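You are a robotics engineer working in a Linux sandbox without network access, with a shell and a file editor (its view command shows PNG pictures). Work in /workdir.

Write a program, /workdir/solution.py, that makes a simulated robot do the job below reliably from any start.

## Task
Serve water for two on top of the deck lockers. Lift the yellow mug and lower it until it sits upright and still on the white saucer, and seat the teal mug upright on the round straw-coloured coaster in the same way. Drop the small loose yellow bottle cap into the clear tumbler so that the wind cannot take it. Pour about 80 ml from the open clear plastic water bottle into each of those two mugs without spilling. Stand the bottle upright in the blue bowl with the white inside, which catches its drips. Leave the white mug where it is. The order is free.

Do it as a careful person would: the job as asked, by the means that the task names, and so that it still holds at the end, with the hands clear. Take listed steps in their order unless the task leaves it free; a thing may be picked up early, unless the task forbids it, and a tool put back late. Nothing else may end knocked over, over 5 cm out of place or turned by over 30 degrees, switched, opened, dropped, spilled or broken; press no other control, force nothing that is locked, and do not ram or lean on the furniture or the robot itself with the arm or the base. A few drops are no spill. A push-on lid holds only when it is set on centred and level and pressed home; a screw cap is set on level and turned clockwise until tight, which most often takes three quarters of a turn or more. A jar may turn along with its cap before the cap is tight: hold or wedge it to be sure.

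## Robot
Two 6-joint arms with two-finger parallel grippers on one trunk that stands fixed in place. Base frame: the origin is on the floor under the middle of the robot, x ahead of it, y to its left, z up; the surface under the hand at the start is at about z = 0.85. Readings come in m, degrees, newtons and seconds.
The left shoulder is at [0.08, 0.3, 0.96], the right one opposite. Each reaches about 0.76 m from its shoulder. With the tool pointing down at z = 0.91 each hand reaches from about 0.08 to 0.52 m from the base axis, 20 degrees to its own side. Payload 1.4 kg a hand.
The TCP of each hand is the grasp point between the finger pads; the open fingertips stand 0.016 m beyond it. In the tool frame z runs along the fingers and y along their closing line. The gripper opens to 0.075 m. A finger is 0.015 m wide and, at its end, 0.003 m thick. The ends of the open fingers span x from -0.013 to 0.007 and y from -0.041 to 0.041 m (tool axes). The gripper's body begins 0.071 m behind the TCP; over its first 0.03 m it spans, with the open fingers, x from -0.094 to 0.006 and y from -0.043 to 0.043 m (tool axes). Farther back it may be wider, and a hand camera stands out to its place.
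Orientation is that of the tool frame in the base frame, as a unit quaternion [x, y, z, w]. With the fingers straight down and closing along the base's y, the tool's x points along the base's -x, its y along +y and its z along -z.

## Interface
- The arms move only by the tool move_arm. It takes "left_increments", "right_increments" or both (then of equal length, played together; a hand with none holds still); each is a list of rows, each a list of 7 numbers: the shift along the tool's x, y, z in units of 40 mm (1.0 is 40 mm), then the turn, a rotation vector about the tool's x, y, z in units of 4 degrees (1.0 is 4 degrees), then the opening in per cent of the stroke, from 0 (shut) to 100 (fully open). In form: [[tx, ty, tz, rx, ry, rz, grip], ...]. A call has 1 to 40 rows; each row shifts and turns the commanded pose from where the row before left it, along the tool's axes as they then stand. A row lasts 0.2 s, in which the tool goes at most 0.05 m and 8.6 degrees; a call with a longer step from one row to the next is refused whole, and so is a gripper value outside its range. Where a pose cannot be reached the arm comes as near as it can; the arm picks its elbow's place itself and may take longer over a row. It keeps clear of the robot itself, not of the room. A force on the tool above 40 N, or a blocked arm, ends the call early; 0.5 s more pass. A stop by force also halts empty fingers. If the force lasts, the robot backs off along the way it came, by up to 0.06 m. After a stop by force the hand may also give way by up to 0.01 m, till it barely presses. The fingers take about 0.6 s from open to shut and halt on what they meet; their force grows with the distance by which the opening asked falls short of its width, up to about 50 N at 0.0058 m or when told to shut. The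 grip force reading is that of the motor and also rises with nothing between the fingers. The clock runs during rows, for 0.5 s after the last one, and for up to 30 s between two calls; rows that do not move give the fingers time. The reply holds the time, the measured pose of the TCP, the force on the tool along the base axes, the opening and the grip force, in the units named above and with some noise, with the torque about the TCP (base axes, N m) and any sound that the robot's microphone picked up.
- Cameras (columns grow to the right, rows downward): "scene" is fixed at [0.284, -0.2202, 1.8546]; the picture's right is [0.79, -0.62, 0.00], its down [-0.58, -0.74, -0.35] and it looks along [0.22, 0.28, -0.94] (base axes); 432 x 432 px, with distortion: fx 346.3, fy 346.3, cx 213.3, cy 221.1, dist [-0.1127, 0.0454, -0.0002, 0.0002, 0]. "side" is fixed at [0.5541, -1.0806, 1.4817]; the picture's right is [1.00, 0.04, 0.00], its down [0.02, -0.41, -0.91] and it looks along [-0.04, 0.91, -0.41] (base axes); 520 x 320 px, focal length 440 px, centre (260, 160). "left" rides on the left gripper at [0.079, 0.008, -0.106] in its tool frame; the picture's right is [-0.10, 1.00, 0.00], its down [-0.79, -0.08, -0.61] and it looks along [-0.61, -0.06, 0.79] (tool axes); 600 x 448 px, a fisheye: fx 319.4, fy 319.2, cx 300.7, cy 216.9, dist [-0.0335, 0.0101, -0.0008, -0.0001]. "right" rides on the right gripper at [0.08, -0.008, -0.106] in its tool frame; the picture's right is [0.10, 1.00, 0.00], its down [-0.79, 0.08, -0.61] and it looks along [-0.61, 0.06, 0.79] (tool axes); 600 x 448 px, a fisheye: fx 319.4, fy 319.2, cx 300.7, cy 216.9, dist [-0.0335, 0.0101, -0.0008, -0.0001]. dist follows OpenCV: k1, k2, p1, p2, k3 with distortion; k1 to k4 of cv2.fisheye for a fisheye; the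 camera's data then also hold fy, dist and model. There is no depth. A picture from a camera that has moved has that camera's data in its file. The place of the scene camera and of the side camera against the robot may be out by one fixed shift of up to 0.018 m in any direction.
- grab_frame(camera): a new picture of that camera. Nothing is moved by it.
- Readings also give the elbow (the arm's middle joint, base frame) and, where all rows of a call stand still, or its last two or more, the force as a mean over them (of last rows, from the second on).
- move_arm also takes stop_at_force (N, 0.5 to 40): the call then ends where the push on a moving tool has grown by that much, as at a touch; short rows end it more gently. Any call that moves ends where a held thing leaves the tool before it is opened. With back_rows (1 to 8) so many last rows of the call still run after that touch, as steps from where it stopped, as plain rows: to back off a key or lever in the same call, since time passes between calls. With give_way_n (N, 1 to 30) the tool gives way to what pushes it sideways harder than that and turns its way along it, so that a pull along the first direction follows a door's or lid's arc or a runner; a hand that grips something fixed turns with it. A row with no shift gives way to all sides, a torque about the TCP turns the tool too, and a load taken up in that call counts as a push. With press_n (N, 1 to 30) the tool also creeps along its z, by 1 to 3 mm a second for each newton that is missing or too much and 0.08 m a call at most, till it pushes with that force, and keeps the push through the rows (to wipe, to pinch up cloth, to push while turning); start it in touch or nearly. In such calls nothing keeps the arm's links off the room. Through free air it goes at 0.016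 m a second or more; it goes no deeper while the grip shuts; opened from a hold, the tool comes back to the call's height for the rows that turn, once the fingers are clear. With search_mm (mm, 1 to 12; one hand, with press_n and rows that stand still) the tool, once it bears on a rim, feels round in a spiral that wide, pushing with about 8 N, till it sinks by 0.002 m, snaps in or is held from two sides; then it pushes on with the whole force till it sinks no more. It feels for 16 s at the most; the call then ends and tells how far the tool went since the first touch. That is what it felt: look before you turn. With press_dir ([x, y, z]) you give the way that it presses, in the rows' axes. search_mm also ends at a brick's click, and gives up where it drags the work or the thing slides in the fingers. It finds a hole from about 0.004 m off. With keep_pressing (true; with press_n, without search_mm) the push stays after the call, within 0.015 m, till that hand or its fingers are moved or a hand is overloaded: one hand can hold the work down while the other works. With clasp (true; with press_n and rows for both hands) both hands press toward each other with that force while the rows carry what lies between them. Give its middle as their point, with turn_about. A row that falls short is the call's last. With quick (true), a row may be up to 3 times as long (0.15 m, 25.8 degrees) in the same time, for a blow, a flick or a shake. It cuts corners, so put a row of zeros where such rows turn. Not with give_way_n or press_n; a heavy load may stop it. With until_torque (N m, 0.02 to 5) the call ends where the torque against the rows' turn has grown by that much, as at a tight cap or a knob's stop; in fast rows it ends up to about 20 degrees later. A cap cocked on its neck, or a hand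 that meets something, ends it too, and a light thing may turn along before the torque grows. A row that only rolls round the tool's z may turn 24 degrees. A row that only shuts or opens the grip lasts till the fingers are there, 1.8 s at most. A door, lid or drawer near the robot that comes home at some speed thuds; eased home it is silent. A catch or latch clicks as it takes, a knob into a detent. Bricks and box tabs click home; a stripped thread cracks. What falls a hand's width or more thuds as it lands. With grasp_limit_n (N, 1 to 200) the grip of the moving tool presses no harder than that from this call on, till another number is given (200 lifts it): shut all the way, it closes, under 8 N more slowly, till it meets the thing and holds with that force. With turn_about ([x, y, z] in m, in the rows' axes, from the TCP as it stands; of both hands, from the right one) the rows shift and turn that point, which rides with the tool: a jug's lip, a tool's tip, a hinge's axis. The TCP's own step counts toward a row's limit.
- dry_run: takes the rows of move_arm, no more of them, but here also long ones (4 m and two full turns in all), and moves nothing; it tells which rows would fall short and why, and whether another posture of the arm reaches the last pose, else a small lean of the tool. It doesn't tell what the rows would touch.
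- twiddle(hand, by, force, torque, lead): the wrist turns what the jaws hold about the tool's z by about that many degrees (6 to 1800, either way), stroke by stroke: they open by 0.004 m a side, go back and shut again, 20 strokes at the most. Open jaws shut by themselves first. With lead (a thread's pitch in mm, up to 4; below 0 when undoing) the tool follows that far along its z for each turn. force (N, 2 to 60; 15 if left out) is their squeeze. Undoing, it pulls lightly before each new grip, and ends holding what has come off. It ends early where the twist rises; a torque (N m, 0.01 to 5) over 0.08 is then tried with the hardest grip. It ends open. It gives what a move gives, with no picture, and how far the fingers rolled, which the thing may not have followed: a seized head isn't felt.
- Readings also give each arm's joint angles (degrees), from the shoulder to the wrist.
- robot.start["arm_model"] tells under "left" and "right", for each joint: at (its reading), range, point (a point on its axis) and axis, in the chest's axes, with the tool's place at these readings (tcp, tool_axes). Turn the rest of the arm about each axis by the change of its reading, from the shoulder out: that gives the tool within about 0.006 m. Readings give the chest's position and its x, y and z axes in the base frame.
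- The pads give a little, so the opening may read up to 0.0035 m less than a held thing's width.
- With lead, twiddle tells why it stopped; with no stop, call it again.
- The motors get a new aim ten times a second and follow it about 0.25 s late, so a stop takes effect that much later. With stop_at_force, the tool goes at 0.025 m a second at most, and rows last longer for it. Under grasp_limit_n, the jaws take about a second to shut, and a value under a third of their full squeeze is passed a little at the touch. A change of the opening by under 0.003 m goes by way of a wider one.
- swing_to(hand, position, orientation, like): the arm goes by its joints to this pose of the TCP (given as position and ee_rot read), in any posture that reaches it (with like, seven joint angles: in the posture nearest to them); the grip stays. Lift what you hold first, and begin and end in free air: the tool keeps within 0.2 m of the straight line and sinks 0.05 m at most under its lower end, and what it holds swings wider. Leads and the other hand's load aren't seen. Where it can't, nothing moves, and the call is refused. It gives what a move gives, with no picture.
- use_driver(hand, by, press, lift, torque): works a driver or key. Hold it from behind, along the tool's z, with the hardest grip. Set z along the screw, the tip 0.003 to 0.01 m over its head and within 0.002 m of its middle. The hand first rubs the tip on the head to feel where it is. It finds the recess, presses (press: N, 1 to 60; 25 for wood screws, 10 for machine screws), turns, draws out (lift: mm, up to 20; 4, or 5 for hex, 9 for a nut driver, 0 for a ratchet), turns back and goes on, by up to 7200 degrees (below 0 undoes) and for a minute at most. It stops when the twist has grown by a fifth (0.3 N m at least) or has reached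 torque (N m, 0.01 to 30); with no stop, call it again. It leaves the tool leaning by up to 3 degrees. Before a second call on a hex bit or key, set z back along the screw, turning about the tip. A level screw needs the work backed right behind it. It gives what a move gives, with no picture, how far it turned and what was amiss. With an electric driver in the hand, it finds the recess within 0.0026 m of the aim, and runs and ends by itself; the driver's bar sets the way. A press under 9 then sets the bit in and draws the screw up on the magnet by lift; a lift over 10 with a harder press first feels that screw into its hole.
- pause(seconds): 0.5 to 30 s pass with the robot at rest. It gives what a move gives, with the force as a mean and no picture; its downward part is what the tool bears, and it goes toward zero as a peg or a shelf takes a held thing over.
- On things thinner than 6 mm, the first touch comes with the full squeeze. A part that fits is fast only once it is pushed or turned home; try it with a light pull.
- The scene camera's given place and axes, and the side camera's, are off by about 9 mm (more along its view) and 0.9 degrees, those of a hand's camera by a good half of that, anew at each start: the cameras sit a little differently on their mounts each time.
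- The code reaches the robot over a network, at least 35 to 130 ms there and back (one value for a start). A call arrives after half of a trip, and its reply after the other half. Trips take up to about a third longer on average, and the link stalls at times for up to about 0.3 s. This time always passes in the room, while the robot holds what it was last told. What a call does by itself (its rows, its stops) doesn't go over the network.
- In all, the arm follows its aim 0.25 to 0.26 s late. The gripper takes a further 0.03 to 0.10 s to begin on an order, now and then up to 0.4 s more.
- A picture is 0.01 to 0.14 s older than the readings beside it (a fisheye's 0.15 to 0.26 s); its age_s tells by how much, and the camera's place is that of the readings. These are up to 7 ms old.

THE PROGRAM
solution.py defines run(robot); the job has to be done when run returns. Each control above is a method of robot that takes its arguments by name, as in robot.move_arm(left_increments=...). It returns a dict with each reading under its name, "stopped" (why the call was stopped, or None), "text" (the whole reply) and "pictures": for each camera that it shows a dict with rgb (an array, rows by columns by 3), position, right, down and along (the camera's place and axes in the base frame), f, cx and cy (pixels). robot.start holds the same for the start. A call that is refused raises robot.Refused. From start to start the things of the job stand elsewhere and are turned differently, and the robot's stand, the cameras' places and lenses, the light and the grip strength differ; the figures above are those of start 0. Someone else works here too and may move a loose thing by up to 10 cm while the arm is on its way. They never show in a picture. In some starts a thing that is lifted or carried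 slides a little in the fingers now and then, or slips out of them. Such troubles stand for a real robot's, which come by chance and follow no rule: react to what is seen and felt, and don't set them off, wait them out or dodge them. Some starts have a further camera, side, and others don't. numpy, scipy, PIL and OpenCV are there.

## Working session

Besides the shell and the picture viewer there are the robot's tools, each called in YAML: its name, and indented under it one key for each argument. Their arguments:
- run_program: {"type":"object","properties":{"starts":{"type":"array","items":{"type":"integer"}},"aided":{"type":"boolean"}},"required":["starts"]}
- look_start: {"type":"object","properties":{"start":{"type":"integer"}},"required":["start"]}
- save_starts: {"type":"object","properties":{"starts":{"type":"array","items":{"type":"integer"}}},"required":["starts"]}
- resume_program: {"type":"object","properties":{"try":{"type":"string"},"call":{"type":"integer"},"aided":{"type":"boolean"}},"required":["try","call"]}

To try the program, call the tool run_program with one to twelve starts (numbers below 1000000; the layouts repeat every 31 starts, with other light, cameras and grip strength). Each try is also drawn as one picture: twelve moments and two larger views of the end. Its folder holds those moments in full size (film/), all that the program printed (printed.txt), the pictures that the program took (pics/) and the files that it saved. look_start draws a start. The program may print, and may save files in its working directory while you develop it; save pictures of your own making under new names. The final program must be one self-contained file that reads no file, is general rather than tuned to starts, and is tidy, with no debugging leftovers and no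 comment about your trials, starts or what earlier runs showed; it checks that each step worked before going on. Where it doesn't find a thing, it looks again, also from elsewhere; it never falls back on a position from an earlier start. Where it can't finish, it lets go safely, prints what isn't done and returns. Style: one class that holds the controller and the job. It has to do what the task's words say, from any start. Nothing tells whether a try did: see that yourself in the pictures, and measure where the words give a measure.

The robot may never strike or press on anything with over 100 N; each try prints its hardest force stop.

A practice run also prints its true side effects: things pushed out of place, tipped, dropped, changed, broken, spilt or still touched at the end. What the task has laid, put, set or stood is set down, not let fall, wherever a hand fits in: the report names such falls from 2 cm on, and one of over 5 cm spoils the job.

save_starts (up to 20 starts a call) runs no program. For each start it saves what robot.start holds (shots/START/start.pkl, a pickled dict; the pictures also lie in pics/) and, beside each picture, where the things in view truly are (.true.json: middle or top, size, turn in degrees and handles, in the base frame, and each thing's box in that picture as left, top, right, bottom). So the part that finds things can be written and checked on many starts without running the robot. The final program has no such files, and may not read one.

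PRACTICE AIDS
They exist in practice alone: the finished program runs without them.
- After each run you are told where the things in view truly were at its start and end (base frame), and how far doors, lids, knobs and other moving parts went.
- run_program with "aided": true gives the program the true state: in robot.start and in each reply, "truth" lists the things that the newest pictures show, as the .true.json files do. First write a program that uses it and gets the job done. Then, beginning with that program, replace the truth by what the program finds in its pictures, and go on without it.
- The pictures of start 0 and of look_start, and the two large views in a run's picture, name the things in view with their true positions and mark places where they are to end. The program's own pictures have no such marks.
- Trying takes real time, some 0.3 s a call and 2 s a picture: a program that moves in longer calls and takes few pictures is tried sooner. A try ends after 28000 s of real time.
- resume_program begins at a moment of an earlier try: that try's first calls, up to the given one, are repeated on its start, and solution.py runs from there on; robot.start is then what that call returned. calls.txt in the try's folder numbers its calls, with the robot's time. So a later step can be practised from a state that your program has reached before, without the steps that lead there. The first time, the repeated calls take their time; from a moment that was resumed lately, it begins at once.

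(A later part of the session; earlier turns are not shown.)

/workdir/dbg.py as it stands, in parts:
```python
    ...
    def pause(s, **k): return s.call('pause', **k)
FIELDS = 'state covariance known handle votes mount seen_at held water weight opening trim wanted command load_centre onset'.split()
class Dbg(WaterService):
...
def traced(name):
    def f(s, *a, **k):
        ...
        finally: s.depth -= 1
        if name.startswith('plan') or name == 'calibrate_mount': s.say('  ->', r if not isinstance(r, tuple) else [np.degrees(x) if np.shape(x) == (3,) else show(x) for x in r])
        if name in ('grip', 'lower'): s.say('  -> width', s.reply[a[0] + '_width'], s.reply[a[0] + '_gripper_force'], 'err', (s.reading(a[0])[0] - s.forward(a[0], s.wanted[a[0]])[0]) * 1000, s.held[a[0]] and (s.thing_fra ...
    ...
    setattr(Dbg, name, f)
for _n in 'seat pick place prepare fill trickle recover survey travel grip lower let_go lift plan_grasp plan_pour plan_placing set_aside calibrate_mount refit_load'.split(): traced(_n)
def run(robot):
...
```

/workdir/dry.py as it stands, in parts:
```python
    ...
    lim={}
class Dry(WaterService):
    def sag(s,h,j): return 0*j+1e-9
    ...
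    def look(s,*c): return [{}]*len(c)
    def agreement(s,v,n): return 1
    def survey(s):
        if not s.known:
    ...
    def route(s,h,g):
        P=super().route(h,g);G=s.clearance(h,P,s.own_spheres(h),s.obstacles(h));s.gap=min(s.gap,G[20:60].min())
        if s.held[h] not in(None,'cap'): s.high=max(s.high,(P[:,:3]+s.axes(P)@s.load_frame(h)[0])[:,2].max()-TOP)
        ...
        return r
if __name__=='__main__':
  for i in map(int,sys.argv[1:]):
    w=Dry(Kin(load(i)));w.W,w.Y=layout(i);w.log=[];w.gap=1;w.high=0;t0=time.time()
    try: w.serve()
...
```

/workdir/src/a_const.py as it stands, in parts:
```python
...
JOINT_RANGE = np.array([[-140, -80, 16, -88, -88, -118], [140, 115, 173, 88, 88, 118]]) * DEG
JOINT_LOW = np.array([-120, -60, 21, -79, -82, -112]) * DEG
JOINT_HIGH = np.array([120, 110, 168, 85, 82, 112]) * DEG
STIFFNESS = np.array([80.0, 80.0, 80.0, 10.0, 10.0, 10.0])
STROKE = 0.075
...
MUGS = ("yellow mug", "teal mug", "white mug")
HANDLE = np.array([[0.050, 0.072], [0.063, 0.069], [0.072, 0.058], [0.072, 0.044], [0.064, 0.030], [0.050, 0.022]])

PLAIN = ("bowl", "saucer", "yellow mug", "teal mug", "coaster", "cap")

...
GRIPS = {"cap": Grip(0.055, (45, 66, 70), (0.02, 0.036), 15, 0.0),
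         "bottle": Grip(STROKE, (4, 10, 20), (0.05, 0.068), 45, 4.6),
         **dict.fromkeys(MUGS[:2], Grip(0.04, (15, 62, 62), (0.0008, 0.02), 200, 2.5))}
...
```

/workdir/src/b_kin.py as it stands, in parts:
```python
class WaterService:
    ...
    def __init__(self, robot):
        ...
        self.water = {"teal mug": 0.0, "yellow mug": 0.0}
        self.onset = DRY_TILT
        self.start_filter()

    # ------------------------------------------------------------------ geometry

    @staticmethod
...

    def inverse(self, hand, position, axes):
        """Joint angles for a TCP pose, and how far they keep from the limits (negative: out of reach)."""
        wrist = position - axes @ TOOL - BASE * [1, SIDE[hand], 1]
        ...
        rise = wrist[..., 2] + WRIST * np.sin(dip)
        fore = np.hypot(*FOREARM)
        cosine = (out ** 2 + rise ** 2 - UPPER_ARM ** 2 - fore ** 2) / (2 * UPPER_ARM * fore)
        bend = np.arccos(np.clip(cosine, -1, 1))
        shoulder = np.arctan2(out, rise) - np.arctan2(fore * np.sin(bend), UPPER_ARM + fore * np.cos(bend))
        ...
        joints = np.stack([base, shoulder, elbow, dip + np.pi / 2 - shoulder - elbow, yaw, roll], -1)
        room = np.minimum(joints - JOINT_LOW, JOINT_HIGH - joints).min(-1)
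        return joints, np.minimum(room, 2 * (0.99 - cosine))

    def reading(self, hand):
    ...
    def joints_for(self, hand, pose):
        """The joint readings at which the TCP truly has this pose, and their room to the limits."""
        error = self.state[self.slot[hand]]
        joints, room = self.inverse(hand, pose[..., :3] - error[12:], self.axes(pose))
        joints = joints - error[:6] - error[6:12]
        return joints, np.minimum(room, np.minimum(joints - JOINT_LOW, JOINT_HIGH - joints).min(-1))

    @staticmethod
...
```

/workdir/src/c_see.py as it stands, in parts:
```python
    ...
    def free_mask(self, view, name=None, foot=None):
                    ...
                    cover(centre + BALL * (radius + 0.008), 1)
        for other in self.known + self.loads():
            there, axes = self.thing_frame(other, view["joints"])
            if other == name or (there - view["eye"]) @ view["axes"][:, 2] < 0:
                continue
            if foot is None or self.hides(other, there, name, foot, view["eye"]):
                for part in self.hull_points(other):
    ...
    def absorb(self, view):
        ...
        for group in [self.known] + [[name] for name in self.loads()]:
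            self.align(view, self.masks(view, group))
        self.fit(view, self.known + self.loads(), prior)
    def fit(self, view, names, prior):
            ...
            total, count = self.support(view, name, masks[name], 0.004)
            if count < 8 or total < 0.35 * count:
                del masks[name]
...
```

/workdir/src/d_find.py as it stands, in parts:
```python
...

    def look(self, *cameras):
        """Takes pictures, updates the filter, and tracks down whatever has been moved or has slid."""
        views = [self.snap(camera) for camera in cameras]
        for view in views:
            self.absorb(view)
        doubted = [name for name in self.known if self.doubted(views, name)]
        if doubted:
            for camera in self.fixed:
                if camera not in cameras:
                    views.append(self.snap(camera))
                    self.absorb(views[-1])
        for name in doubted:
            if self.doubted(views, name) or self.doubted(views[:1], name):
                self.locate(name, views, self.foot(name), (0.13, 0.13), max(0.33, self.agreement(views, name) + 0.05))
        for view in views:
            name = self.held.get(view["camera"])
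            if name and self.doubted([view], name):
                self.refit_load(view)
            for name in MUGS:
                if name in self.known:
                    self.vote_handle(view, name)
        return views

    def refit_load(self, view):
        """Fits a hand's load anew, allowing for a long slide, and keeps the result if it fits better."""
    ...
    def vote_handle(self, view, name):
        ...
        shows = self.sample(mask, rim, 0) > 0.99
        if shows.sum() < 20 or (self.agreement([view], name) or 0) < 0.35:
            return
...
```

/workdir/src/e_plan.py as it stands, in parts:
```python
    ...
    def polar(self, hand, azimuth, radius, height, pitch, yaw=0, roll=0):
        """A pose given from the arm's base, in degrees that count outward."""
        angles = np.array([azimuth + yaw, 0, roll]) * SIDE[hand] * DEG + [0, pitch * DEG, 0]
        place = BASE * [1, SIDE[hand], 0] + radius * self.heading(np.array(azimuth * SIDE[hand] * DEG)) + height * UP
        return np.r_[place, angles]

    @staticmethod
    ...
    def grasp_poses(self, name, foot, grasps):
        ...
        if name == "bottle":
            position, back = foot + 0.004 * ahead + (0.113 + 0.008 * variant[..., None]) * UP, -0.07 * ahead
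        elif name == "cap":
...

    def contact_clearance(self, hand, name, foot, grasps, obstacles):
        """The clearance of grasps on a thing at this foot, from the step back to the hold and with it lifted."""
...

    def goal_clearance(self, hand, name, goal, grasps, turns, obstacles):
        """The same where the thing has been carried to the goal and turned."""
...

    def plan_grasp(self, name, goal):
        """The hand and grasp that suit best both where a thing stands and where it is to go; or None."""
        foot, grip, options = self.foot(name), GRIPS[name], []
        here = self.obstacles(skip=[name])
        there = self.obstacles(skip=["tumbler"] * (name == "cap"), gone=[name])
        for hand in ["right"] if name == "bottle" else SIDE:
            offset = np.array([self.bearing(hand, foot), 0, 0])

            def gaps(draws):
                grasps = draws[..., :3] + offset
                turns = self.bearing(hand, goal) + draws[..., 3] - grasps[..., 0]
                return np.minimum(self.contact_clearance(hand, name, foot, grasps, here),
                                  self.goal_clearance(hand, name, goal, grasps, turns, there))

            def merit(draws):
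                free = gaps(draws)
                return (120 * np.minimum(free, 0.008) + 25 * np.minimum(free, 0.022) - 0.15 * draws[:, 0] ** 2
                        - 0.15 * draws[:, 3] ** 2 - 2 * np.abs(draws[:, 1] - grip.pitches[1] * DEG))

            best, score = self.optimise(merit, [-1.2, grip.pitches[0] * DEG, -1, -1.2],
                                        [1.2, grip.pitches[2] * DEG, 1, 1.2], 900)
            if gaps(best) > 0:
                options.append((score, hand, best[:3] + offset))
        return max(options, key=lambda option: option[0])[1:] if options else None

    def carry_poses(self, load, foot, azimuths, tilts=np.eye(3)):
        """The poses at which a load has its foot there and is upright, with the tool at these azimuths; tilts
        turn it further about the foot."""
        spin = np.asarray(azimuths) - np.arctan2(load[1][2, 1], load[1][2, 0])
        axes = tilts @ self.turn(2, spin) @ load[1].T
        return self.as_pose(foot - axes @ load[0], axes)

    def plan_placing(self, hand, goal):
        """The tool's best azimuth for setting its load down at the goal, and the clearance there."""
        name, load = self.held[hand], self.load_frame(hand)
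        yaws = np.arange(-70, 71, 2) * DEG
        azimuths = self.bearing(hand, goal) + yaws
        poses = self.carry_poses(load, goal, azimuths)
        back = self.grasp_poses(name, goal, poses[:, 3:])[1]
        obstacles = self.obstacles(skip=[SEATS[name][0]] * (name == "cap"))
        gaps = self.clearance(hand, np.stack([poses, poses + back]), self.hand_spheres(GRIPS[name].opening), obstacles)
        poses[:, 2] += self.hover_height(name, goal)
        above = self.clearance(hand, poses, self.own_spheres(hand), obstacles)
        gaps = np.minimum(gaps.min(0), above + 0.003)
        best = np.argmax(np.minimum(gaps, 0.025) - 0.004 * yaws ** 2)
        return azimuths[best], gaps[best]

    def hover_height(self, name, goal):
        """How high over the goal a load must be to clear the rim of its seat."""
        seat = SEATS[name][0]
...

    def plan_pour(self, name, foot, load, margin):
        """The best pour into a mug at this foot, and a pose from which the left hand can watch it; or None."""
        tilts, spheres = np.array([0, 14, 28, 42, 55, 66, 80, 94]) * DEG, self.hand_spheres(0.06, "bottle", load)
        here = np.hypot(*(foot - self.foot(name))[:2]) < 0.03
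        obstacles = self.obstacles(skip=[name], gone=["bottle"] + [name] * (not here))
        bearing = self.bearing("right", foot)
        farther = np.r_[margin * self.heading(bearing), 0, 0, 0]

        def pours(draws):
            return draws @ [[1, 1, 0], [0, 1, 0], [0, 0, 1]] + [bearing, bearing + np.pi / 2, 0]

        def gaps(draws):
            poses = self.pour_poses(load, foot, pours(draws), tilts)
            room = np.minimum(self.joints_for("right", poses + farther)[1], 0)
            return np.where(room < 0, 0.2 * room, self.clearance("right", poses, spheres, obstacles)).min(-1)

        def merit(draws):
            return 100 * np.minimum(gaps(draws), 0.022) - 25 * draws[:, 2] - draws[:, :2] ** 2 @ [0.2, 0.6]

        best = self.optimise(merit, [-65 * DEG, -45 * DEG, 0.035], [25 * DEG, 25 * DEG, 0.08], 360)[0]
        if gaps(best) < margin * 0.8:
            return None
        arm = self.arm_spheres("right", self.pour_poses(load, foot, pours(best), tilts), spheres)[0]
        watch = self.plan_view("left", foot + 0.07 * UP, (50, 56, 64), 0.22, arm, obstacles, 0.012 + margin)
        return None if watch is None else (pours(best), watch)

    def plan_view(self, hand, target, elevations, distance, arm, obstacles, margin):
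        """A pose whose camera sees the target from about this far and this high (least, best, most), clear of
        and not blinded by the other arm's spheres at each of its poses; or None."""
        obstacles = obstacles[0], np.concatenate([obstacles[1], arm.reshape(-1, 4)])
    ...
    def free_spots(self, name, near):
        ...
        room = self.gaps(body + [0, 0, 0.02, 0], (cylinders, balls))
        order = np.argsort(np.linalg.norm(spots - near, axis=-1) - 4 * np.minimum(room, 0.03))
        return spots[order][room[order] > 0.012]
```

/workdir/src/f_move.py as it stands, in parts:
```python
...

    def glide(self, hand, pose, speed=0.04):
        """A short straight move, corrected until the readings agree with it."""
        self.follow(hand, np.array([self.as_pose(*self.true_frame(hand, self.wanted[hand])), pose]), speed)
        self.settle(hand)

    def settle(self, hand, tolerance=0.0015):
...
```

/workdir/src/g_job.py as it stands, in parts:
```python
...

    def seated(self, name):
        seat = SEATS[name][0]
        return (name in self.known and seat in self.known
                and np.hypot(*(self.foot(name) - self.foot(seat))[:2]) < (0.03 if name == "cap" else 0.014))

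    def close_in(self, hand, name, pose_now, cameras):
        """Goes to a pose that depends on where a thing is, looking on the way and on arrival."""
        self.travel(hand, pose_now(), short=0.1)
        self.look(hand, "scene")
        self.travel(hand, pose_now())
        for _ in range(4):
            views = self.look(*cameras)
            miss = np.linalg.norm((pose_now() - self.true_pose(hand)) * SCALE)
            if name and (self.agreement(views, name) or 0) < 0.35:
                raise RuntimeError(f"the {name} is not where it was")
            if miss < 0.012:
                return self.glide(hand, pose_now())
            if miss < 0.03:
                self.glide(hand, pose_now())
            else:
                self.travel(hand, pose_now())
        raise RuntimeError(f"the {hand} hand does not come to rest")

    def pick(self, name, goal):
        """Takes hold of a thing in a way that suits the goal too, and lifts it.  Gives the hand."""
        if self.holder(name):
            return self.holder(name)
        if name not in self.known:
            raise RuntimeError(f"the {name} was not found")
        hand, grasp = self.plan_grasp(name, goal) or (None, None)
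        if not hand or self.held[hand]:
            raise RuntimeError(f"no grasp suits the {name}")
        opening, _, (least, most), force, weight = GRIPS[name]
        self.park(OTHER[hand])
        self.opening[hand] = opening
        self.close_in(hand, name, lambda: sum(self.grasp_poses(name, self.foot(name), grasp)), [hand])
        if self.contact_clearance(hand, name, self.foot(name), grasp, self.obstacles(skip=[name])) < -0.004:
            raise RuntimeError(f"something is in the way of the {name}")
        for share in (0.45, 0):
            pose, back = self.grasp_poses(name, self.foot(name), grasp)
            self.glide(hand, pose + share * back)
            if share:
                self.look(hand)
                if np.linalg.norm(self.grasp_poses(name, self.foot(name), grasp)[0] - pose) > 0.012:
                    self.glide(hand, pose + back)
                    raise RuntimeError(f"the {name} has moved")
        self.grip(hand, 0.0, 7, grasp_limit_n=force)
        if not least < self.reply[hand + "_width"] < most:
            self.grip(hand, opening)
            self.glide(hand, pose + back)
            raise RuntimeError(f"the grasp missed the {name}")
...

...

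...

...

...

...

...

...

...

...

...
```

```bash
cd /workdir && mkdir -p bak && cp -r src bak/src_008 && cat > ed.py <<'EOF'
def rep(f,*pairs):
    p='/workdir/src/'+f if '/' not in f else f;s=open(p).read()
    for a,b in zip(pairs[::2],pairs[1::2]):
        assert s.count(a)==1,(f,s.count(a),a[:80]);s=s.replace(a,b)
    open(p,'w').write(s)
def fn(f,name,new):
    """replace a whole method (or delete it with new='')"""
    import re
    p='/workdir/src/'+f;s=open(p).read()
    m=re.search(r'(    @staticmethod\n)?    def %s\(.*?\n(?=\n    (def |@|# ---)|\n\ndef |\n?\Z)'%name,s,re.S)
    assert m,name
    s=s[:m.start()]+(new.strip('\n')+'\n' if new else '')+s[m.end()+(0 if new else 1):]
    open(p,'w').write(s)
EOF
cat > e1.py <<'EOF'
from ed import *
rep('a_const.py',
'JOINT_LOW = np.array([-120, -60, 21, -79, -82, -112]) * DEG','JOINT_LOW = np.array([-120, -60, 17, -79, -82, -112]) * DEG',
'STIFFNESS =','# An arm reaches this far from shoulder to wrist; a pose up to SHORTFALL beyond that is taken as nearly as it goes.\nLONGEST, SHORTFALL = 0.5146, 0.008\nSTIFFNESS =',
'"bottle": Grip(STROKE, (4, 10, 20)','"bottle": Grip(STROKE, (4, 12, 20)',
'PLAIN = ("bowl", "saucer", "yellow mug", "teal mug", "coaster", "cap")',
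'# Things that the scene camera alone finds, and the edge evidence that shows a thing to be in its place.\nPLAIN = ("bowl", "saucer", "yellow mug", "teal mug", "coaster", "cap")\nSURE = {**dict.fromkeys(OUTLINES, 0.35), "bottle": 0.22}',
'[0.050, 0.022]])\n\n','[0.050, 0.022]])\n')
rep('b_kin.py',
'''        self.onset = DRY_TILT
''','''        self.onset = DRY_TILT
        self.sought = list(OUTLINES)
        self.beside = {hand: None for hand in SIDE}
        self.pour_room = {}
''',
'def inverse(self, hand, position, axes):','def inverse(self, hand, position, axes, longest=1.0):',
'''        fore = np.hypot(*FOREARM)
        cosine = (out ** 2 + rise ** 2 - UPPER_ARM ** 2 - fore ** 2) / (2 * UPPER_ARM * fore)
''','''        fore, span = np.hypot(*FOREARM), np.hypot(out, rise)
        cosine = (np.minimum(span, longest) ** 2 - UPPER_ARM ** 2 - fore ** 2) / (2 * UPPER_ARM * fore)
''',
'''        room = np.minimum(joints - JOINT_LOW, JOINT_HIGH - joints).min(-1)
        return joints, np.minimum(room, 2 * (0.99 - cosine))
''','''        return joints, LONGEST - span
''',
'"""Joint angles for a TCP pose, and how far they keep from the limits (negative: out of reach)."""','"""Joint angles for a TCP pose, and how much farther the arm could stretch."""',
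'''        """The joint readings at which the TCP truly has this pose, and their room to the limits."""''',
'''        """The joint readings at which the TCP truly has this pose, and their room (negative: out of reach)."""''',
'joints, room = self.inverse(hand, pose[..., :3] - error[12:], self.axes(pose))','joints, spare = self.inverse(hand, pose[..., :3] - error[12:], self.axes(pose), LONGEST)',
'''        return joints, np.minimum(room, np.minimum(joints - JOINT_LOW, JOINT_HIGH - joints).min(-1))
''','''        return joints, np.minimum(5 * (spare + SHORTFALL), np.minimum(joints - JOINT_LOW, JOINT_HIGH - joints).min(-1))
''')
rep('c_see.py',
'''            if foot is None or self.hides(other, there, name, foot, view["eye"]):''',
'''            if other != seat if foot is None else self.hides(other, there, name, foot, view["eye"]):''',
'''        for other in self.known + self.loads():
            there, axes''','''        seat = SEATS[name][0] if name in SEATS else None
        for other in self.known + self.loads():
            there, axes''',
'if count < 8 or total < 0.35 * count:','if count < 8 or total < SURE[name] * count:')
fn('c_see.py','align','''
    def edges(self, view, masks):
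        """The outlines of these things that are in sight: names, rays, normals and the images that show them."""
        edges = []
        for name, mask in masks.items():
            foot, axes = self.thing_frame(name, view["joints"])
            for points, _, normals, shows, channel, sign in self.outline(name, view["eye"] - foot, axes):
                shows = shows & (self.sample(mask, self.project(view, foot + points), 0) > 0.5)
                if shows.any():
                    rays = foot + points[shows] - view["eye"]
                    edges.append((name, rays, normals[shows], sign * self.channel(view, channel)))
        return edges

    def likeliest(self, sights):
        """The draw of six normal variables that best fits edges to their pictures.  A sight is a view, its
        edges, and the matrix that turns a draw into their shift and turn about the camera."""
        elite = np.zeros((1, 6))
        for count, width, keep in ((1500, 1.4, 25), (600, 0.6, 15), (400, 0.35, 8), (300, 0.18, 4), (200, 0.08, 1)):
            draws = elite[np.arange(count) % len(elite)] + width * self.random.standard_normal((count, 6))
            draws[:len(elite)] = elite
            scores = -0.5 * (draws ** 2).sum(-1)
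            for view, edges, root in sights:
                blur = np.linalg.norm(root.T @ np.r_[np.eye(3), np.cross(np.eye(3), edges[0][1][0])]) / np.sqrt(3)
                moves = draws @ root.T
                turns = np.float32(Rotation.from_rotvec(moves[:, 3:]).as_matrix().transpose(0, 2, 1) @ view["axes"])
                shifts = np.float32(moves[:, None, :3] @ view["axes"])
                for _, rays, normals, image in edges:
                    step = normals * np.clip(0.6 * width * blur, 0.0025, 0.018)
                    inner, outer = (self.sample(image, self.lens(view, np.float32(rays + k * step) @ turns + shifts))
                                    for k in (-1, 1))
                    scores += np.nan_to_num(np.tanh(inner - outer)).sum(-1)
            elite = draws[np.argsort(-scores)[:keep]]
        return elite[0]

    def align(self, view, names):
        """Coarse search for how these things lie against the camera as a whole, within the uncertainty."""
        edges = self.edges(view, self.masks(view, names))
        if sum(len(edge[1]) for edge in edges) >= 12:
            jacobian = np.mean(list(self.twists(view, sorted({edge[0] for edge in edges})).values()), axis=0)
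            spread = jacobian @ self.covariance @ jacobian.T + np.eye(6) * 1e-10
            root = np.linalg.cholesky(spread)
            move = root @ self.likeliest([(view, edges, root)])
            self.state += self.covariance @ jacobian.T @ np.linalg.solve(spread, move)
            self.place_camera(view)
''')
rep('c_see.py','self.align(view, self.masks(view, group))','self.align(view, group)')
fn('d_find.py','doubted','''
    def sees(self, views, name):
        return (self.agreement(views, name) or 0) > SURE[name]

    def doubted(self, views, name):
        """Whether the pictures as a whole, or one from a hand, speak against the belief about a thing."""
        least = SURE[name] + 0.1 * bool(self.holder(name))
        groups = [views] + [[view] for view in views if view["camera"] in SIDE]
        agreements = [self.agreement(group, name) for group in groups]
        return any(agreement is not None and agreement < least for agreement in agreements)
''')
fn('d_find.py','look','''
    def look(self, *cameras):
        """Takes pictures, updates the filter, and tracks down whatever has been moved or has slid."""
        views = [self.snap(camera) for camera in cameras]
        for view in views:
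            self.absorb(view)
        tracked = self.known + [name for name in self.loads() if name != "cap"]
        doubted = [name for name in tracked if self.doubted(views, name)]
        for camera in self.fixed:
            if doubted and camera not in cameras:
                views.append(self.snap(camera))
                self.absorb(views[-1])
        for name in doubted:
            agreement = self.agreement(views, name) or 0
            if self.holder(name):
                self.refit_load(name, views, agreement + 0.12)
            elif agreement < SURE[name] + 0.15:
                self.locate(name, views, self.foot(name), (0.13, 0.13), max(0.3, agreement + 0.05))
        for view in views:
            for name in MUGS:
                if name in self.known:
                    self.vote_handle(view, name)
        return views
''')
fn('d_find.py','refit_load','''
    def refit_load(self, name, views, least):
        """Fits a load anew, allowing for a long slide, and keeps the result if it fits at least this well."""
        hand, before = self.holder(name), (self.state.copy(), self.covariance.copy())
        slot, sights = self.slot[hand, "load"], []
        spread = self.slide(hand, 0.007, 7 * DEG)
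        root = np.linalg.cholesky(spread)
        for view in views:
            self.place_camera(view)
            edges = self.edges(view, self.masks(view, [name]))
            if edges:
                sights.append((view, edges, self.twists(view, [name])[name][:, slot] @ root))
        self.state[slot] += root @ self.likeliest(sights)
        self.covariance[slot, slot] += spread / 9
        for view in views[::-1]:
            self.fit(view, [name], self.state.copy())
        if (self.agreement(views, name) or 0) < least:
            self.state, self.covariance = before
        for view in views:
            self.place_camera(view)
''')
rep('d_find.py','if shows.sum() < 20 or (self.agreement([view], name) or 0) < 0.35:','if shows.sum() < 20 or not self.sees([view], name):')

rep('e_plan.py',
'''        """A pose given from the arm's base, in degrees that count outward."""''','''        """The true pose for one that is read, given from the arm's base in degrees that count outward."""''',
'''        return np.r_[place, angles]
''','''        return self.as_pose(*self.true_frame(hand, self.inverse(hand, place, self.axes(np.r_[place, angles]))[0]))
''',
'(0.113 + 0.008 * variant[..., None])','(0.1 + 0.012 * variant[..., None])')
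fn('e_plan.py','contact_clearance','''
    def farther(self, hand, place, margin):
        """The shift of a pose that tests whether the arm has this much reach to spare."""
        return np.r_[(margin + SHORTFALL) * self.heading(self.bearing(hand, place)), 0, 0, 0]

    def contact_clearance(self, hand, name, foot, grasps, obstacles, margin=0.0):
        """The clearance of grasps on a thing at this foot, from the step back to the hold, with a margin of reach."""
        poses, back = self.grasp_poses(name, foot, grasps)
        room = self.joints_for(hand, poses + self.farther(hand, foot, margin))[1]
        poses = np.stack([poses + (name == "cap") * back / 2, poses + back])
        gaps = self.clearance(hand, poses, self.hand_spheres(GRIPS[name].opening), obstacles).min(0)
        return np.where(room > 0, gaps, np.minimum(gaps, 0) + 0.2 * room - 0.005)
''')
fn('e_plan.py','goal_clearance','''
    def goal_clearance(self, hand, name, goal, grasps, turns, obstacles, margin):
        """The same where the thing has been carried to the goal and turned."""
        grasps = grasps + np.multiply.outer(turns, [1, 0, 0])
        gaps = self.contact_clearance(hand, name, goal, grasps, obstacles, margin)
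        if name in self.handle:
            handles = self.handle_spheres(self.handle[name] + turns) + np.r_[goal, 0]
            gaps = np.minimum(gaps, self.gaps(handles, obstacles) + 0.005)
        return gaps
''')
fn('e_plan.py','plan_grasp','''
    def plan_grasp(self, name, goal):
        """The hand and grasp that suit best both where a thing stands and where it is to go; or None."""
        hands = [hand for hand in (["right"] if name == "bottle" else SIDE) if not self.held[hand]]
        for margin in (0.012, 0.004, -0.003):
            options = [(*self.best_grasp(hand, name, goal, margin), hand) for hand in hands]
            options = [option for option in options if option[0] is not None]
            if options:
                return max(options, key=lambda option: option[1])[::-2]
        return None

    def best_grasp(self, hand, name, goal, margin):
        """One hand's best grasp with this margin of reach, or None, and its merit."""
        foot, pitches = self.foot(name), np.array(GRIPS[name].pitches) * DEG
        here = self.obstacles(skip=[name])
        there = self.obstacles(skip=["tumbler"] * (name == "cap"), gone=[name])
        offset = np.array([self.bearing(hand, foot), 0, 0])

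        def gaps(draws):
            grasps = draws[..., :3] + offset
            turns = self.bearing(hand, goal) + draws[..., 3] - grasps[..., 0]
            return np.minimum(self.contact_clearance(hand, name, foot, grasps, here, max(margin, 0.002)),
                              self.goal_clearance(hand, name, goal, grasps, turns, there, margin))

        def merit(draws):
            free = gaps(draws)
            return (120 * np.minimum(free, 0.008) + 25 * np.minimum(free, 0.022) - draws[:, ::3] ** 2 @ [0.15, 0.15]
                    - 2 * np.abs(draws[:, 1] - pitches[1]) - 0.2 * (name == "bottle") * draws[:, 2])

        best, score = self.optimise(merit, [-1.2, pitches[0], -1, -1.2], [1.2, pitches[2], 1, 1.2], 900)
        return best[:3] + offset if gaps(best) > 0 else None, score
''')
fn('e_plan.py','plan_placing','''
    def plan_placing(self, hand, goal):
        """The tool's best azimuth for setting its load down at the goal, and the clearance there."""
        name, load = self.held[hand], self.load_frame(hand)
        yaws = np.arange(-70, 71, 2) * DEG
        azimuths = self.bearing(hand, goal) + yaws
        poses = self.carry_poses(load, goal, azimuths)
        back = self.grasp_poses(name, goal, poses[:, 3:])[1]
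        obstacles = self.obstacles(skip=[SEATS[name][0]] * (name == "cap"))
        gaps = self.clearance(hand, np.stack([poses, poses + back]), self.hand_spheres(GRIPS[name].opening), obstacles)
        room = self.joints_for(hand, poses + self.farther(hand, goal, 0.008))[1]
        poses[:, 2] += self.hover_height(name, goal)
        above = self.clearance(hand, poses, self.own_spheres(hand), obstacles)
        gaps = np.minimum(gaps.min(0), above + 0.003)
        best = np.argmax(np.minimum(gaps, 0.025) + 0.3 * np.minimum(room, 0) - 0.004 * yaws ** 2)
        return azimuths[best], gaps[best]
''')
fn('e_plan.py','plan_pour','''
    def plan_pour(self, name, foot, load, margin):
        """The best pour into a mug at this foot, a pose from which the left hand can watch it, and the spheres
        that the right arm then takes up; or None."""
        tilts, spheres = np.array([0, 14, 28, 42, 55, 66, 75, 84, 94]) * DEG, self.hand_spheres(0.06, "bottle", load)
        here = np.hypot(*(foot - self.foot(name))[:2]) < 0.03
        others = self.obstacles(skip=[name], gone=["bottle"] + [name] * (not here))
        radius, height = BODIES[name][0]
        obstacles = np.r_[others[0], [[foot[0], foot[1], radius, foot[2] + height]]], others[1]
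        bearing = self.bearing("right", foot)

        def pours(draws):
            return draws @ [[1, 1, 0], [0, 1, 0], [0, 0, 1]] + [bearing, bearing + np.pi / 2, 0]

        def gaps(draws):
            poses = self.pour_poses(load, foot, pours(draws), tilts)
            room = np.minimum(self.joints_for("right", poses + self.farther("right", foot, margin))[1], 0)
            return np.where(room < 0, 0.2 * room, self.clearance("right", poses, spheres, obstacles)).min(-1)

        def merit(draws):
            return 100 * np.minimum(gaps(draws), 0.016) - 25 * draws[:, 2] - draws[:, :2] ** 2 @ [0.2, 0.6]

        best = self.optimise(merit, [-65 * DEG, -45 * DEG, 0.035], [25 * DEG, 25 * DEG, 0.085], 360)[0]
        if gaps(best) < min(margin, 0.012):
            return None
        arm = self.arm_spheres("right", self.pour_poses(load, foot, pours(best), tilts), spheres)[0]
        watch = self.plan_view("left", foot + 0.07 * UP, (50, 56, 64), 0.22, arm, others, 0.012 + margin)
        return None if watch is None else (pours(best), watch, arm.reshape(-1, 4))
''')
rep('e_plan.py','''        order = np.argsort(np.linalg.norm(spots - near''','''        order = np.argsort(np.linalg.norm(spots - near''')

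rep('f_move.py',
'''    def glide(self, hand, pose, speed=0.04):
        """A short straight move, corrected until the readings agree with it."""
        self.follow(hand, np.array([self.as_pose(*self.true_frame(hand, self.wanted[hand])), pose]), speed)
        self.settle(hand)
''','''    def glide(self, hand, pose, tolerance=0.0015):
        """A short straight move, corrected until the readings agree with it."""
        self.follow(hand, np.array([self.as_pose(*self.true_frame(hand, self.wanted[hand])), pose]), 0.045)
        self.settle(hand, tolerance)
''')
fn('g_job.py','seated','''
    def seated(self, name):
        seat = SEATS[name][0]
        if name not in self.known or seat not in self.known:
            return name not in self.sought
        return np.hypot(*(self.foot(name) - self.foot(seat))[:2]) < (0.03 if name == "cap" else 0.014)
''')
fn('g_job.py','close_in','''
    def close_in(self, hand, name, pose_now, cameras):
        """Goes to a pose that depends on where a thing is, looking on the way and on arrival."""
        self.travel(hand, pose_now(), short=0.1)
        self.look(hand, "scene")
        self.travel(hand, pose_now())
        for _ in range(4):
            views = self.look(*cameras)
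            if name and not self.sees(views, name):
                raise RuntimeError(f"the {name} is not where it was")
            pose = pose_now()
            miss = np.linalg.norm((pose - self.true_pose(hand)) * SCALE)
            if miss < 0.03:
                self.glide(hand, pose, 0.003)
            else:
                self.travel(hand, pose)
            if miss < 0.016:
                return
        raise RuntimeError(f"the {hand} hand does not come to rest")
''')
fn('g_job.py','pick','''
    def pick(self, name, goal):
        """Takes hold of a thing in a way that suits the goal too, and lifts it.  Gives the hand."""
        if self.holder(name):
            return self.holder(name)
        if name not in self.known:
            raise RuntimeError(f"the {name} was not found")
        hand, grasp = self.plan_grasp(name, goal) or (None, None)
        if not hand:
            raise RuntimeError(f"no grasp suits the {name}")
        opening, _, (least, most), force, weight = GRIPS[name]
        self.park(OTHER[hand])
        self.opening[hand] = opening
        self.close_in(hand, name, lambda: sum(self.grasp_poses(name, self.foot(name), grasp)), [hand])
        if self.contact_clearance(hand, name, self.foot(name), grasp, self.obstacles(skip=[name]), -0.003) < -0.004:
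            raise RuntimeError(f"something is in the way of the {name}")
        self.beside[hand] = name
        pose, back = self.grasp_poses(name, self.foot(name), grasp)
        self.glide(hand, pose + 0.5 * back, 0.003)
        self.look(hand)
        if np.linalg.norm(self.grasp_poses(name, self.foot(name), grasp)[0] - pose) > 0.012:
            raise RuntimeError(f"the {name} has moved")
        self.glide(hand, self.grasp_poses(name, self.foot(name), grasp)[0])
        self.grip(hand, 0.0, 7, grasp_limit_n=force)
        if not least < self.reply[hand + "_width"] < most:
            raise RuntimeError(f"the grasp missed the {name}")
        self.take_load(hand, name)
        self.lift(hand, weight + 0.0098 * (self.water.get(name, 0) - (name == "bottle") * sum(self.water.values())))
        return hand
''')
fn('g_job.py','place','''
    def place(self, hand, goal_now):
        """Sets the hand's load down upright at the goal, lets go, backs off and sees that it stands."""
        name, cameras = self.held[hand], [hand]

        def pose_at(rise):
            return self.carry_poses(self.load_frame(hand), goal_now() + rise * UP, azimuth)

        def hover():
            nonlocal azimuth
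            azimuth, gap = self.plan_placing(hand, goal_now())
            if gap < -0.004:
                raise RuntimeError(f"there is no way to set the {name} down there")
            return pose_at(self.hover_height(name, goal_now()))

        azimuth = None
        if hover()[4] < 35 * DEG:
            cameras = [hand, "scene"] + self.watch_placing(hand, goal_now(), hover())
        else:
            self.park(OTHER[hand])
        self.close_in(hand, None, hover, cameras)
        if name == "cap":
            self.glide(hand, pose_at(0), 0.003)
        else:
            self.glide(hand, pose_at(0.014), 0.003)
            self.look(*cameras)
            if np.linalg.norm((pose_at(0.014) - self.true_pose(hand)) * SCALE) > 0.02:
                self.lift(hand, self.weight[hand])
                raise RuntimeError(f"the {name} is not over its place")
            self.glide(hand, pose_at(0.008))
            self.lower(hand, pose_at(-0.002))
            if self.thing_frame(name)[0][2] > goal_now()[2] + 0.009:
                self.lift(hand, self.weight[hand])
                raise RuntimeError(f"the {name} came to rest too high")
        self.drop_load(hand)
        self.step_back(hand)
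        if not self.sees(self.look(*dict.fromkeys(cameras + ["scene"])), name):
            raise RuntimeError(f"the {name} does not show where it was let go")
''')
fn('g_job.py','let_go','''
    def step_back(self, hand):
        """Opens the fingers and draws them off the thing that they were round."""
        name, self.beside[hand] = self.beside[hand], None
        self.wanted[hand], self.trim[hand] = self.read_joints(hand), np.zeros(6)
        self.grip(hand, GRIPS[name].opening if name != "cap" else max(self.opening[hand], 0.039), 5)
        pose = self.true_pose(hand)
        self.follow(hand, np.array([pose, pose + self.grasp_poses(name, pose[:3], pose[3:])[1]]), 0.05)
''')
fn('g_job.py','seat','''
    def seat(self, name):
        """Brings a thing to where it is to end."""
        hand = self.holder(name)
        if hand and self.plan_placing(hand, self.goal_of(name))[1] < -0.002:
            self.set_aside(hand)
        if not self.seated(name):
            self.place(self.pick(name, self.goal_of(name)), lambda: self.goal_of(name))
        if not self.seated(name):
            raise RuntimeError(f"the {name} is not in its place")
        if name == "cap" and name in self.sought:
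            self.sought.remove(name)
            self.forget(name)
''')
fn('g_job.py','prepare','''
    def prepare(self, name):
        """Brings an empty mug to where the bottle can be poured into it: its seat if that will do."""
        if self.water[name] > SERVING - 12:
            return
        if self.holder(name):
            self.set_aside(self.holder(name))
        if name not in self.known:
            raise RuntimeError(f"the {name} was not found")
        pose = self.grasp_poses("bottle", np.zeros(3), np.array([0, GRIPS["bottle"].pitches[1] * DEG, 0]))[0]
        load = -pose[:3] @ self.axes(pose), self.axes(pose).T
        taken = [arm for other, arm in self.pour_room.items() if other != name and self.water[other] < SERVING - 12]
        spots = [self.goal_of(name), self.foot(name), *self.free_spots(name, np.array([0.55, 0.05, TOP]))[:30]]
        for index, spot in enumerate(spots):
            body = np.array([[spot[0], spot[1], 0.05, spot[2] + 0.09]]), np.zeros((0, 4))
            if any(self.gaps(arm, body) < 0.005 for arm in taken):
                continue
            plan = self.plan_pour(name, spot, load, 0.012 if index < 2 else 0.022)
            if plan and (index == 1 or self.seated(name) and index == 0 or self.plan_grasp(name, spot)):
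                self.pour_room[name] = plan[2]
                if index == 0:
                    self.seat(name)
                elif index > 1:
                    self.place(self.pick(name, spot), lambda: spot)
                return
        raise RuntimeError(f"there is no place to fill the {name}")
''')
rep('g_job.py','''self.load_frame("right"), 0.007)''','''self.load_frame("right"), 0.005)''',
'pour, watch = plan\n','pour, watch, _ = plan\n',
'or (self.agreement(views[:1], name) or 0) < 0.35:','or not self.sees(views[:1], name):',
'or (self.agreement(views[1:], name) or 0) < 0.35:','or not self.sees(views[1:], name):',
'''            level = max(volume, self.measure(self.snap("left"), name))
''','''            view = self.snap("left")
            self.age(view)
            self.fit(view, [name, "bottle"], self.state.copy())
            level = max(volume, self.measure(view, name))
''',
'''        tilt = max(DRY_TILT, self.onset - 5 * DEG)''','''        tilt = max(DRY_TILT + 4 * DEG, self.onset - 4 * DEG)''',
'''            self.settle("right", 0.005)
''','',
'''            if name not in self.known:
                self.locate(name, views[:1], least=0.36)''','''            if name in self.sought and name not in self.known + self.loads():
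                self.locate(name, views[:1], least=0.36)''',
'''                    self.travel(hand, self.polar(hand, *lookouts[hand]))''','''                    self.tried(self.travel, hand, self.polar(hand, *lookouts[hand]))''',
'''            for name in OUTLINES:
                if not self.holder(name) and (name not in self.known or (self.agreement(pictures, name) or 0) < 0.3):''',
'''            for name in self.sought:
                if not self.holder(name) and not (name in self.known and self.sees(pictures, name)):''',
'== len(OUTLINES):','== len(self.sought):')
fn('g_job.py','recover','''
    def recover(self):
        """Clears the view after a mishap and looks at everything anew."""
        for hand in SIDE:
            if self.beside[hand] and not self.held[hand]:
                self.step_back(hand)
                self.look(hand, "scene")
        for hand in SIDE:
            self.tried(self.park, hand)
        self.survey()

    def tried(self, step, *arguments):
        """Runs a step and tells whether it went well."""
        try:
            step(*arguments)
        except (RuntimeError, self.robot.Refused) as trouble:
            print(f"{self.reply['t']:.0f} s: {trouble}")
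            return False
        return True
''')
fn('g_job.py','attempt','''
    def attempt(self, step, *arguments):
        """Tries a step a few times, with a fresh look at everything in between."""
        for _ in range(3):
            if self.tried(step, *arguments):
                return
            self.tried(self.recover)
''')
rep('g_job.py','''        self.wake()
''','''        self.tried(self.wake)
''','''            self.attempt(self.seat, "cap")
''','''            if not self.seated("cap"):
                self.attempt(self.seat, "cap")
''' if 0 else '''            self.attempt(self.seat, "cap")
''')
rep('/workdir/dbg.py','load_centre onset','load_centre onset sought beside pour_room','lower let_go lift','lower step_back lift',
"[np.degrees(x) if np.shape(x) == (3,) else show(x) for x in r]","[np.degrees(x) if np.shape(x) == (3,) else show(x) for x in r[:2]]")
EOF
python e1.py && python mk.py && python - <<'EOF'
import re
s=open('/workdir/dry.py').read()
s=s.replace("    def agreement(s,v,n): return 1","    def agreement(s,v,n): return 1\n    def age(s,v): pass")
s=s.replace("w.W,w.Y=layout(i);","w.W,w.Y=layout(i);perturb(w,i);")
s=s.replace("if __name__","""def perturb(w,i):
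    g=np.random.default_rng(i)
    for h in SIDE: w.state[w.slot[h]]=w.spread[w.slot[h]]*g.standard_normal(15).clip(-2,2)*np.r_[[.9]*6,[0]*6,[.3]*3]
    if i>=62:
        n=g.choice(list(w.W))
        for _ in range(200):
            a=g.uniform(0,6.3);p=w.W[n]+g.uniform(.04,.1)*np.array([np.cos(a),np.sin(a),0])
            if .4<p[0]<.75 and min(np.hypot(p[0]-.06,abs(p[1])-.3),9)<.72 and all(np.hypot(*(p-q)[:2])>BODIES[n][0][0]+BODIES[o][0][0]+.025 for o,q in w.W.items() if o!=n): w.W[n]=p;print('moved',n,end=' ');break
if __name__""").replace("Kin(load(i))","Kin(load(i%31))")
open('/workdir/dry.py','w').write(s)
EOF
export OMP_NUM_THREADS=1; (python dry.py $(seq 0 2 30) > d0.txt 2>&1 &) ; python dry.py $(seq 1 2 29) > d1.txt 2>&1; sleep 25; cat d0.txt d1.txt | grep -v "Water is served"
```

```text
0 cap:l p66 tea:r p45 yel:l p62 @0.55,0.06 bot:r p14 pour(-34,-20,35mm) pour(-3,-34,40mm) yel:l p43 gap 28 high 97 sim 281 cpu 25
2 cap:l p66 tea:r p39 yel:l p62 bot:r p14 pour(2,-17,35mm) pour(-21,-18,35mm) gap 28 high 95 sim 251 cpu 19
4 cap:l p66 tea:l p23 yel:l p62 @0.55,0.04 bot:r p14 pour(-2,-18,35mm) pour(25,-38,38mm) yel:l p37 gap 23 high 124 sim 283 cpu 23
6 cap:l p66 tea:r p20 yel:l p61 @0.52,0.06 bot:r p12 pour(-19,-16,35mm) pour(1,-15,35mm) yel:l p43 gap 27 high 95 sim 294 cpu 32
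8 cap:l p66 tea:l p34 yel:l p62 @0.56,0.05 bot:r p14 pour(-24,-15,36mm) pour(-5,-17,35mm) yel:l p62 gap 28 high 90 sim 280 cpu 26
156 s: the bottle does not reach the teal mug
10 cap:l p66 tea:r p40 yel:l p32 @0.55,0.04 bot:r p14 pour(-32,-19,35mm) pour(-8,-17,35mm) yel:l p36 gap 25 high 93 sim 288 cpu 34
12 cap:l p70 tea:r p37 yel:l p53 @0.54,0.04 bot:r p14 pour(20,-12,46mm) pour(-39,-18,35mm) yel:l p20 gap 9 high 95 sim 300 cpu 26
14 cap:l p66 tea:r p20 yel:l p36 @0.60,0.03 bot:r p13 pour(19,-25,39mm) pour(-8,-18,35mm) yel:l p38 gap 11 high 268 sim 285 cpu 20
16 cap:l p66 tea:r p40 yel:l p48 bot:r p14 pour(25,-13,50mm) pour(1,-13,51mm) gap 25 high 112 sim 247 cpu 19
18 cap:l p66 tea:r p43 yel:l p58 @0.52,0.01 bot:r p14 pour(4,-17,35mm) pour(-7,-17,35mm) yel:l p51 gap 28 high 91 sim 280 cpu 21
20 cap:l p66 yel:l p33 bot:r p12 pour(3,-27,35mm) pour(-1,-15,54mm) tea:r p37 gap 26 high 91 sim 242 cpu 17
22 cap:l p66 tea:r p44 yel:l p56 @0.53,0.05 bot:r p12 pour(-7,-5,53mm) pour(-25,-15,35mm) yel:l p49 gap 26 high 92 sim 275 cpu 20
24 cap:l p66 tea:r p46 yel:l p62 @0.54,0.04 bot:r p14 pour(25,-28,36mm) pour(-18,-16,36mm) yel:l p57 gap 24 high 142 sim 283 cpu 23
26 cap:l p66 tea:r p23 yel:l p59 @0.54,0.06 bot:r p13 pour(3,-16,35mm) pour(3,-17,35mm) yel:l p22 gap 28 high 93 sim 301 cpu 20
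28 cap:l p70 tea:l p43 yel:l p42 @0.54,0.08 bot:r p14 pour(1,-17,35mm) pour(-19,-17,35mm) yel:l p45 gap 26 high 91 sim 262 cpu 18
30 cap:l p66 tea:r p38 yel:l p47 bot:r p12 pour(25,-24,52mm) pour(-39,-12,44mm) gap 27 high 91 sim 252 cpu 14
1 cap:l p66 tea:r p15 yel:l p62 @0.55,0.04 bot:r p14 pour(0,-17,35mm) pour(-14,-18,35mm) yel:l p33 gap 15 high 109 sim 307 cpu 26
3 cap:l p66 tea:r p47 yel:l p51 bot:r p14 pour(2,-17,35mm) pour(-1,-1,74mm) gap 20 high 130 sim 247 cpu 20
5 cap:l p66 tea:r p40 yel:l p47 @0.59,-0.00 bot:r p14 pour(20,-18,35mm) pour(-8,-18,35mm) yel:l p34 gap 15 high 130 sim 306 cpu 26
7 cap:l p66 tea:l p16 yel:l p55 bot:r p14 pour(0,-14,38mm) pour(-20,-18,35mm) gap 26 high 91 sim 254 cpu 24
9 cap:l p66 tea:r p17 yel:l p56 @0.54,0.04 bot:r p14 pour(-16,-15,37mm) pour(-22,-18,35mm) yel:l p49 gap 12 high 172 sim 294 cpu 25
11 cap:l p66 tea:r p31 yel:l p56 @0.52,0.03 bot:r p13 pour(0,-18,35mm) pour(0,-17,35mm) yel:l p58 gap 26 high 131 sim 280 cpu 25
13 cap:l p66 tea:r p45 yel:l p42 bot:r p14 pour(-25,-14,66mm) pour(1,-4,69mm) gap 18 high 115 sim 250 cpu 23
15 cap:l p70 tea:l p35 yel:l p62 @0.54,0.06 bot:r p14 pour(3,-17,35mm) pour(5,-17,35mm) yel:l p62 gap 27 high 90 sim 280 cpu 23
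17 cap:l p45 tea:r p26 yel:l p61 @0.56,0.05 bot:r p12 pour(7,-16,35mm) pour(-13,-16,35mm) yel:l p28 gap 27 high 93 sim 306 cpu 22
19 cap:l p66 tea:r p33 yel:l p57 @0.55,-0.02 bot:r p14 pour(0,-18,35mm) pour(1,-17,35mm) yel:l p41 gap 16 high 102 sim 290 cpu 20
82 s: the right arm has no free way
134 s: the right arm has no free way
185 s: the right arm has no free way
210 s: the left arm has no free way
210 s: the left arm has no free way
210 s: the left arm has no free way
210 s: the teal mug was not found
210 s: the teal mug was not found
210 s: the teal mug was not found
210 s: the yellow mug was not found
210 s: the yellow mug was not found
210 s: the yellow mug was not found
210 s: no grasp suits the bottle
210 s: no grasp suits the bottle
210 s: no grasp suits the bottle
21 cap:l p66 tea:r p26 @0.62,0.06 tea:r p26 @0.62,0.06 tea:r p26 yel:l p25 yel:l p44 @0.54,0.05 bot:r p14 pour(-13,-11,45mm) pour(-11,-17,35mm) yel:l p49 gap 12 high 170 sim 445 cpu 38
23 cap:l p66 tea:r p32 yel:l p57 bot:r p14 pour(-41,-13,40mm) pour(-20,-17,35mm) gap 26 high 91 sim 254 cpu 15
25 cap:l p66 tea:r p29 yel:l p48 @0.54,0.04 bot:r p14 pour(1,-17,35mm) pour(-3,-18,35mm) yel:l p44 gap 27 high 91 sim 289 cpu 20
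113 s: the left arm has no free way
27 cap:l p66 tea:r p45 yel:l p62 @0.50,-0.00 bot:r p13 pour(-1,-16,35mm) pour(4,-17,35mm) yel:l p55 gap 26 high 131 sim 291 cpu 20
29 cap:l p49 tea:r p40 yel:l p62 @0.55,0.05 bot:r p14 pour(2,-17,35mm) pour(-26,-19,35mm) yel:l p58 gap 26 high 90 sim 275 cpu 17
```

```bash
cd /workdir && python - <<'EOF'
s=open('/workdir/dry.py').read()
s=s.replace("        P=super().route(h,g);","""        try: P=super().route(h,g)
        except RuntimeError:
            import inspect
            print('   in',[f.function for f in inspect.stack()[2:5]],s.held);why(s,h,s.true_pose(h));why(s,h,g);raise
        """)
s=s.replace("class Dry","""def why(w,hand,p):
    S,room=w.arm_spheres(hand,p,w.own_spheres(hand));ob=w.obstacles(hand)
    g=w.gaps(S[:,None],ob);i=g.argmin();g2=w.gaps(S[:,None],w.obstacles())
    print('   ',p[:3]*1000,np.degrees(p[3:]),'room %.1f'%np.degrees(room),np.degrees(w.joints_for(hand,p)[0]),'gap',i,S[i]*1000,'%.1f'%(g[i]*1000),'w/o arm %.1f'%(g2.min()*1000))
class Dry""")
open('/workdir/dry.py','w').write(s)
EOF
export OMP_NUM_THREADS=1; (python dry.py 27 > d0.txt 2>&1 &) ; python dry.py 21 2>&1 | head -24; cat d0.txt; python -c "
from off import *
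o,y=layout(21);print({k:v[:2]*1000 for k,v in o.items()},{k:np.degrees(v) for k,v in y.items()})"
```

```text
   in ['close_in', 'place', 'place'] {'left': None, 'right': 'teal mug'}
    [624.3  40.1 955. ] [14.8 26.3  0. ] room 15.0 [ 34.5  46.   60.3   8.5 -20.7   8.1] gap 11 [570.1   3.1 999.   24. ] 27.7 w/o arm 27.7
    [731.2 -79.9 960. ] [30.9 26.3 -0. ] room 2.8 [14.7 64.5 24.5 25.2 11.3 -8.3] gap 19 [736.8 -44.4 892.   10. ] 27.0 w/o arm 27.0
82 s: the right arm has no free way
   in ['close_in', 'place', 'place'] {'left': None, 'right': 'teal mug'}
    [626.1  25.5 955. ] [ 1.4 26.4 -0. ] room 12.1 [ 36.   48.6  54.6  15.  -33.6  16.1] gap 11 [564.8   2.  999.   24. ] 26.2 w/o arm 26.2
    [731.2 -79.9 960. ] [30.9 26.4  0. ] room 2.7 [14.7 64.6 24.3 25.3 11.3 -8.3] gap 19 [734.  -37.7 892.   10. ] 27.0 w/o arm 27.0
134 s: the right arm has no free way
   in ['close_in', 'place', 'place'] {'left': None, 'right': 'teal mug'}
    [628.2  26.1 955.2] [ 5. 26. -0.] room 13.5 [ 35.2  47.4  57.4  11.8 -29.9  13.4] gap 11 [568.2  -1.2 998.9  24. ] 23.2 w/o arm 23.2
    [731.2 -79.9 960.2] [30.9 26.  -0. ] room 3.1 [14.7 63.5 26.7 23.6 11.4 -8.2] gap 19 [734.9 -39.5 892.   10. ] 27.0 w/o arm 27.0
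185 s: the right arm has no free way
   in ['close_in', 'place', 'place'] {'left': 'yellow mug', 'right': 'teal mug'}
    [762.7 305.6 955.8] [-10.7  25.    0. ] room 3.8 [  3.   63.6  35.6  14.7 -12.7   7.9] gap 29 [834.  331.7 935.   11. ] -19.5 w/o arm -19.5
    [533.6  26.  955.8] [-26.3  25.    0. ] room 47.7 [-30.8  20.9 109.8 -17.4   3.9   0. ] gap 13 [ 495.7   20.2 1058.8   26. ] -65.2 w/o arm 32.0
210 s: the left arm has no free way
   in ['close_in', 'place', 'place'] {'left': 'yellow mug', 'right': 'teal mug'}
    [762.7 305.6 955.8] [-10.7  25.    0. ] room 3.8 [  3.   63.6  35.6  14.7 -12.7   7.9] gap 29 [834.  331.7 935.   11. ] -19.5 w/o arm -19.5
    [713.   36.2 955.8] [-19.1  25.    0. ] room 4.8 [-22.5  61.3  40.1  11.8   2.9   0.5] gap 15 [ 588.5   79.4 1065.9   40. ] -40.3 w/o arm 27.2
210 s: the left arm has no free way
   in ['close_in', 'place', 'place'] {'left': 'yellow mug', 'right': 'teal mug'}
    [762.7 305.6 955.8] [-10.7  25.    0. ] room 3.8 [  3.   63.6  35.6  14.7 -12.7   7.9] gap 29 [834.  331.7 935.   11. ] -19.5 w/o arm -19.5
    [713.   36.2 955.8] [-19.1  25.    0. ] room 4.8 [-22.5  61.3  40.1  11.8   2.9   0.5] gap 15 [ 588.5   79.4 1065.9   40. ] -40.3 w/o arm 27.2
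210 s: the left arm has no free way
   in ['close_in', 'place', 'place'] {'left': 'yellow mug', 'right': None}
    [586.9 296.5 959.5] [-11.8  62.    0. ] room 7.5 [-0.6 45.5 44.  62.2 -7.3 11.4] gap 19 [627.  330.8 887.   10. ] 32.0 w/o arm 32.0
    [487.4 -28.6 959.5] [-13.9  62.   -0. ] room 3.4 [-40.1  53.6  29.   70.9   9.9 -22.1] gap 29 [558.2  44.5 935.   11. ] 22.2 w/o arm 22.2
113 s: the left arm has no free way
Water is served.
27 cap:l p66 tea:r p45 yel:l p62 @0.50,-0.00 bot:r p13 pour(-1,-16,35mm) pour(4,-17,35mm) yel:l p55 gap 26 high 131 sim 291 cpu 19
{'teal mug': array([608.5,  72.7]), 'coaster': array([707., -53.]), 'cap': array([517., 370.]), 'tumbler': array([520., 214.]), 'yellow mug': array([762.7, 341.7]), 'saucer': array([667., 200.]), 'bottle': array([560., -80.]), 'bowl': array([ 588., -274.]), 'white mug': array([ 766.5, -320. ])} {'teal mug': np.float64(179.0), 'yellow mug': np.float64(-8.0), 'white mug': np.float64(0.0)}
```

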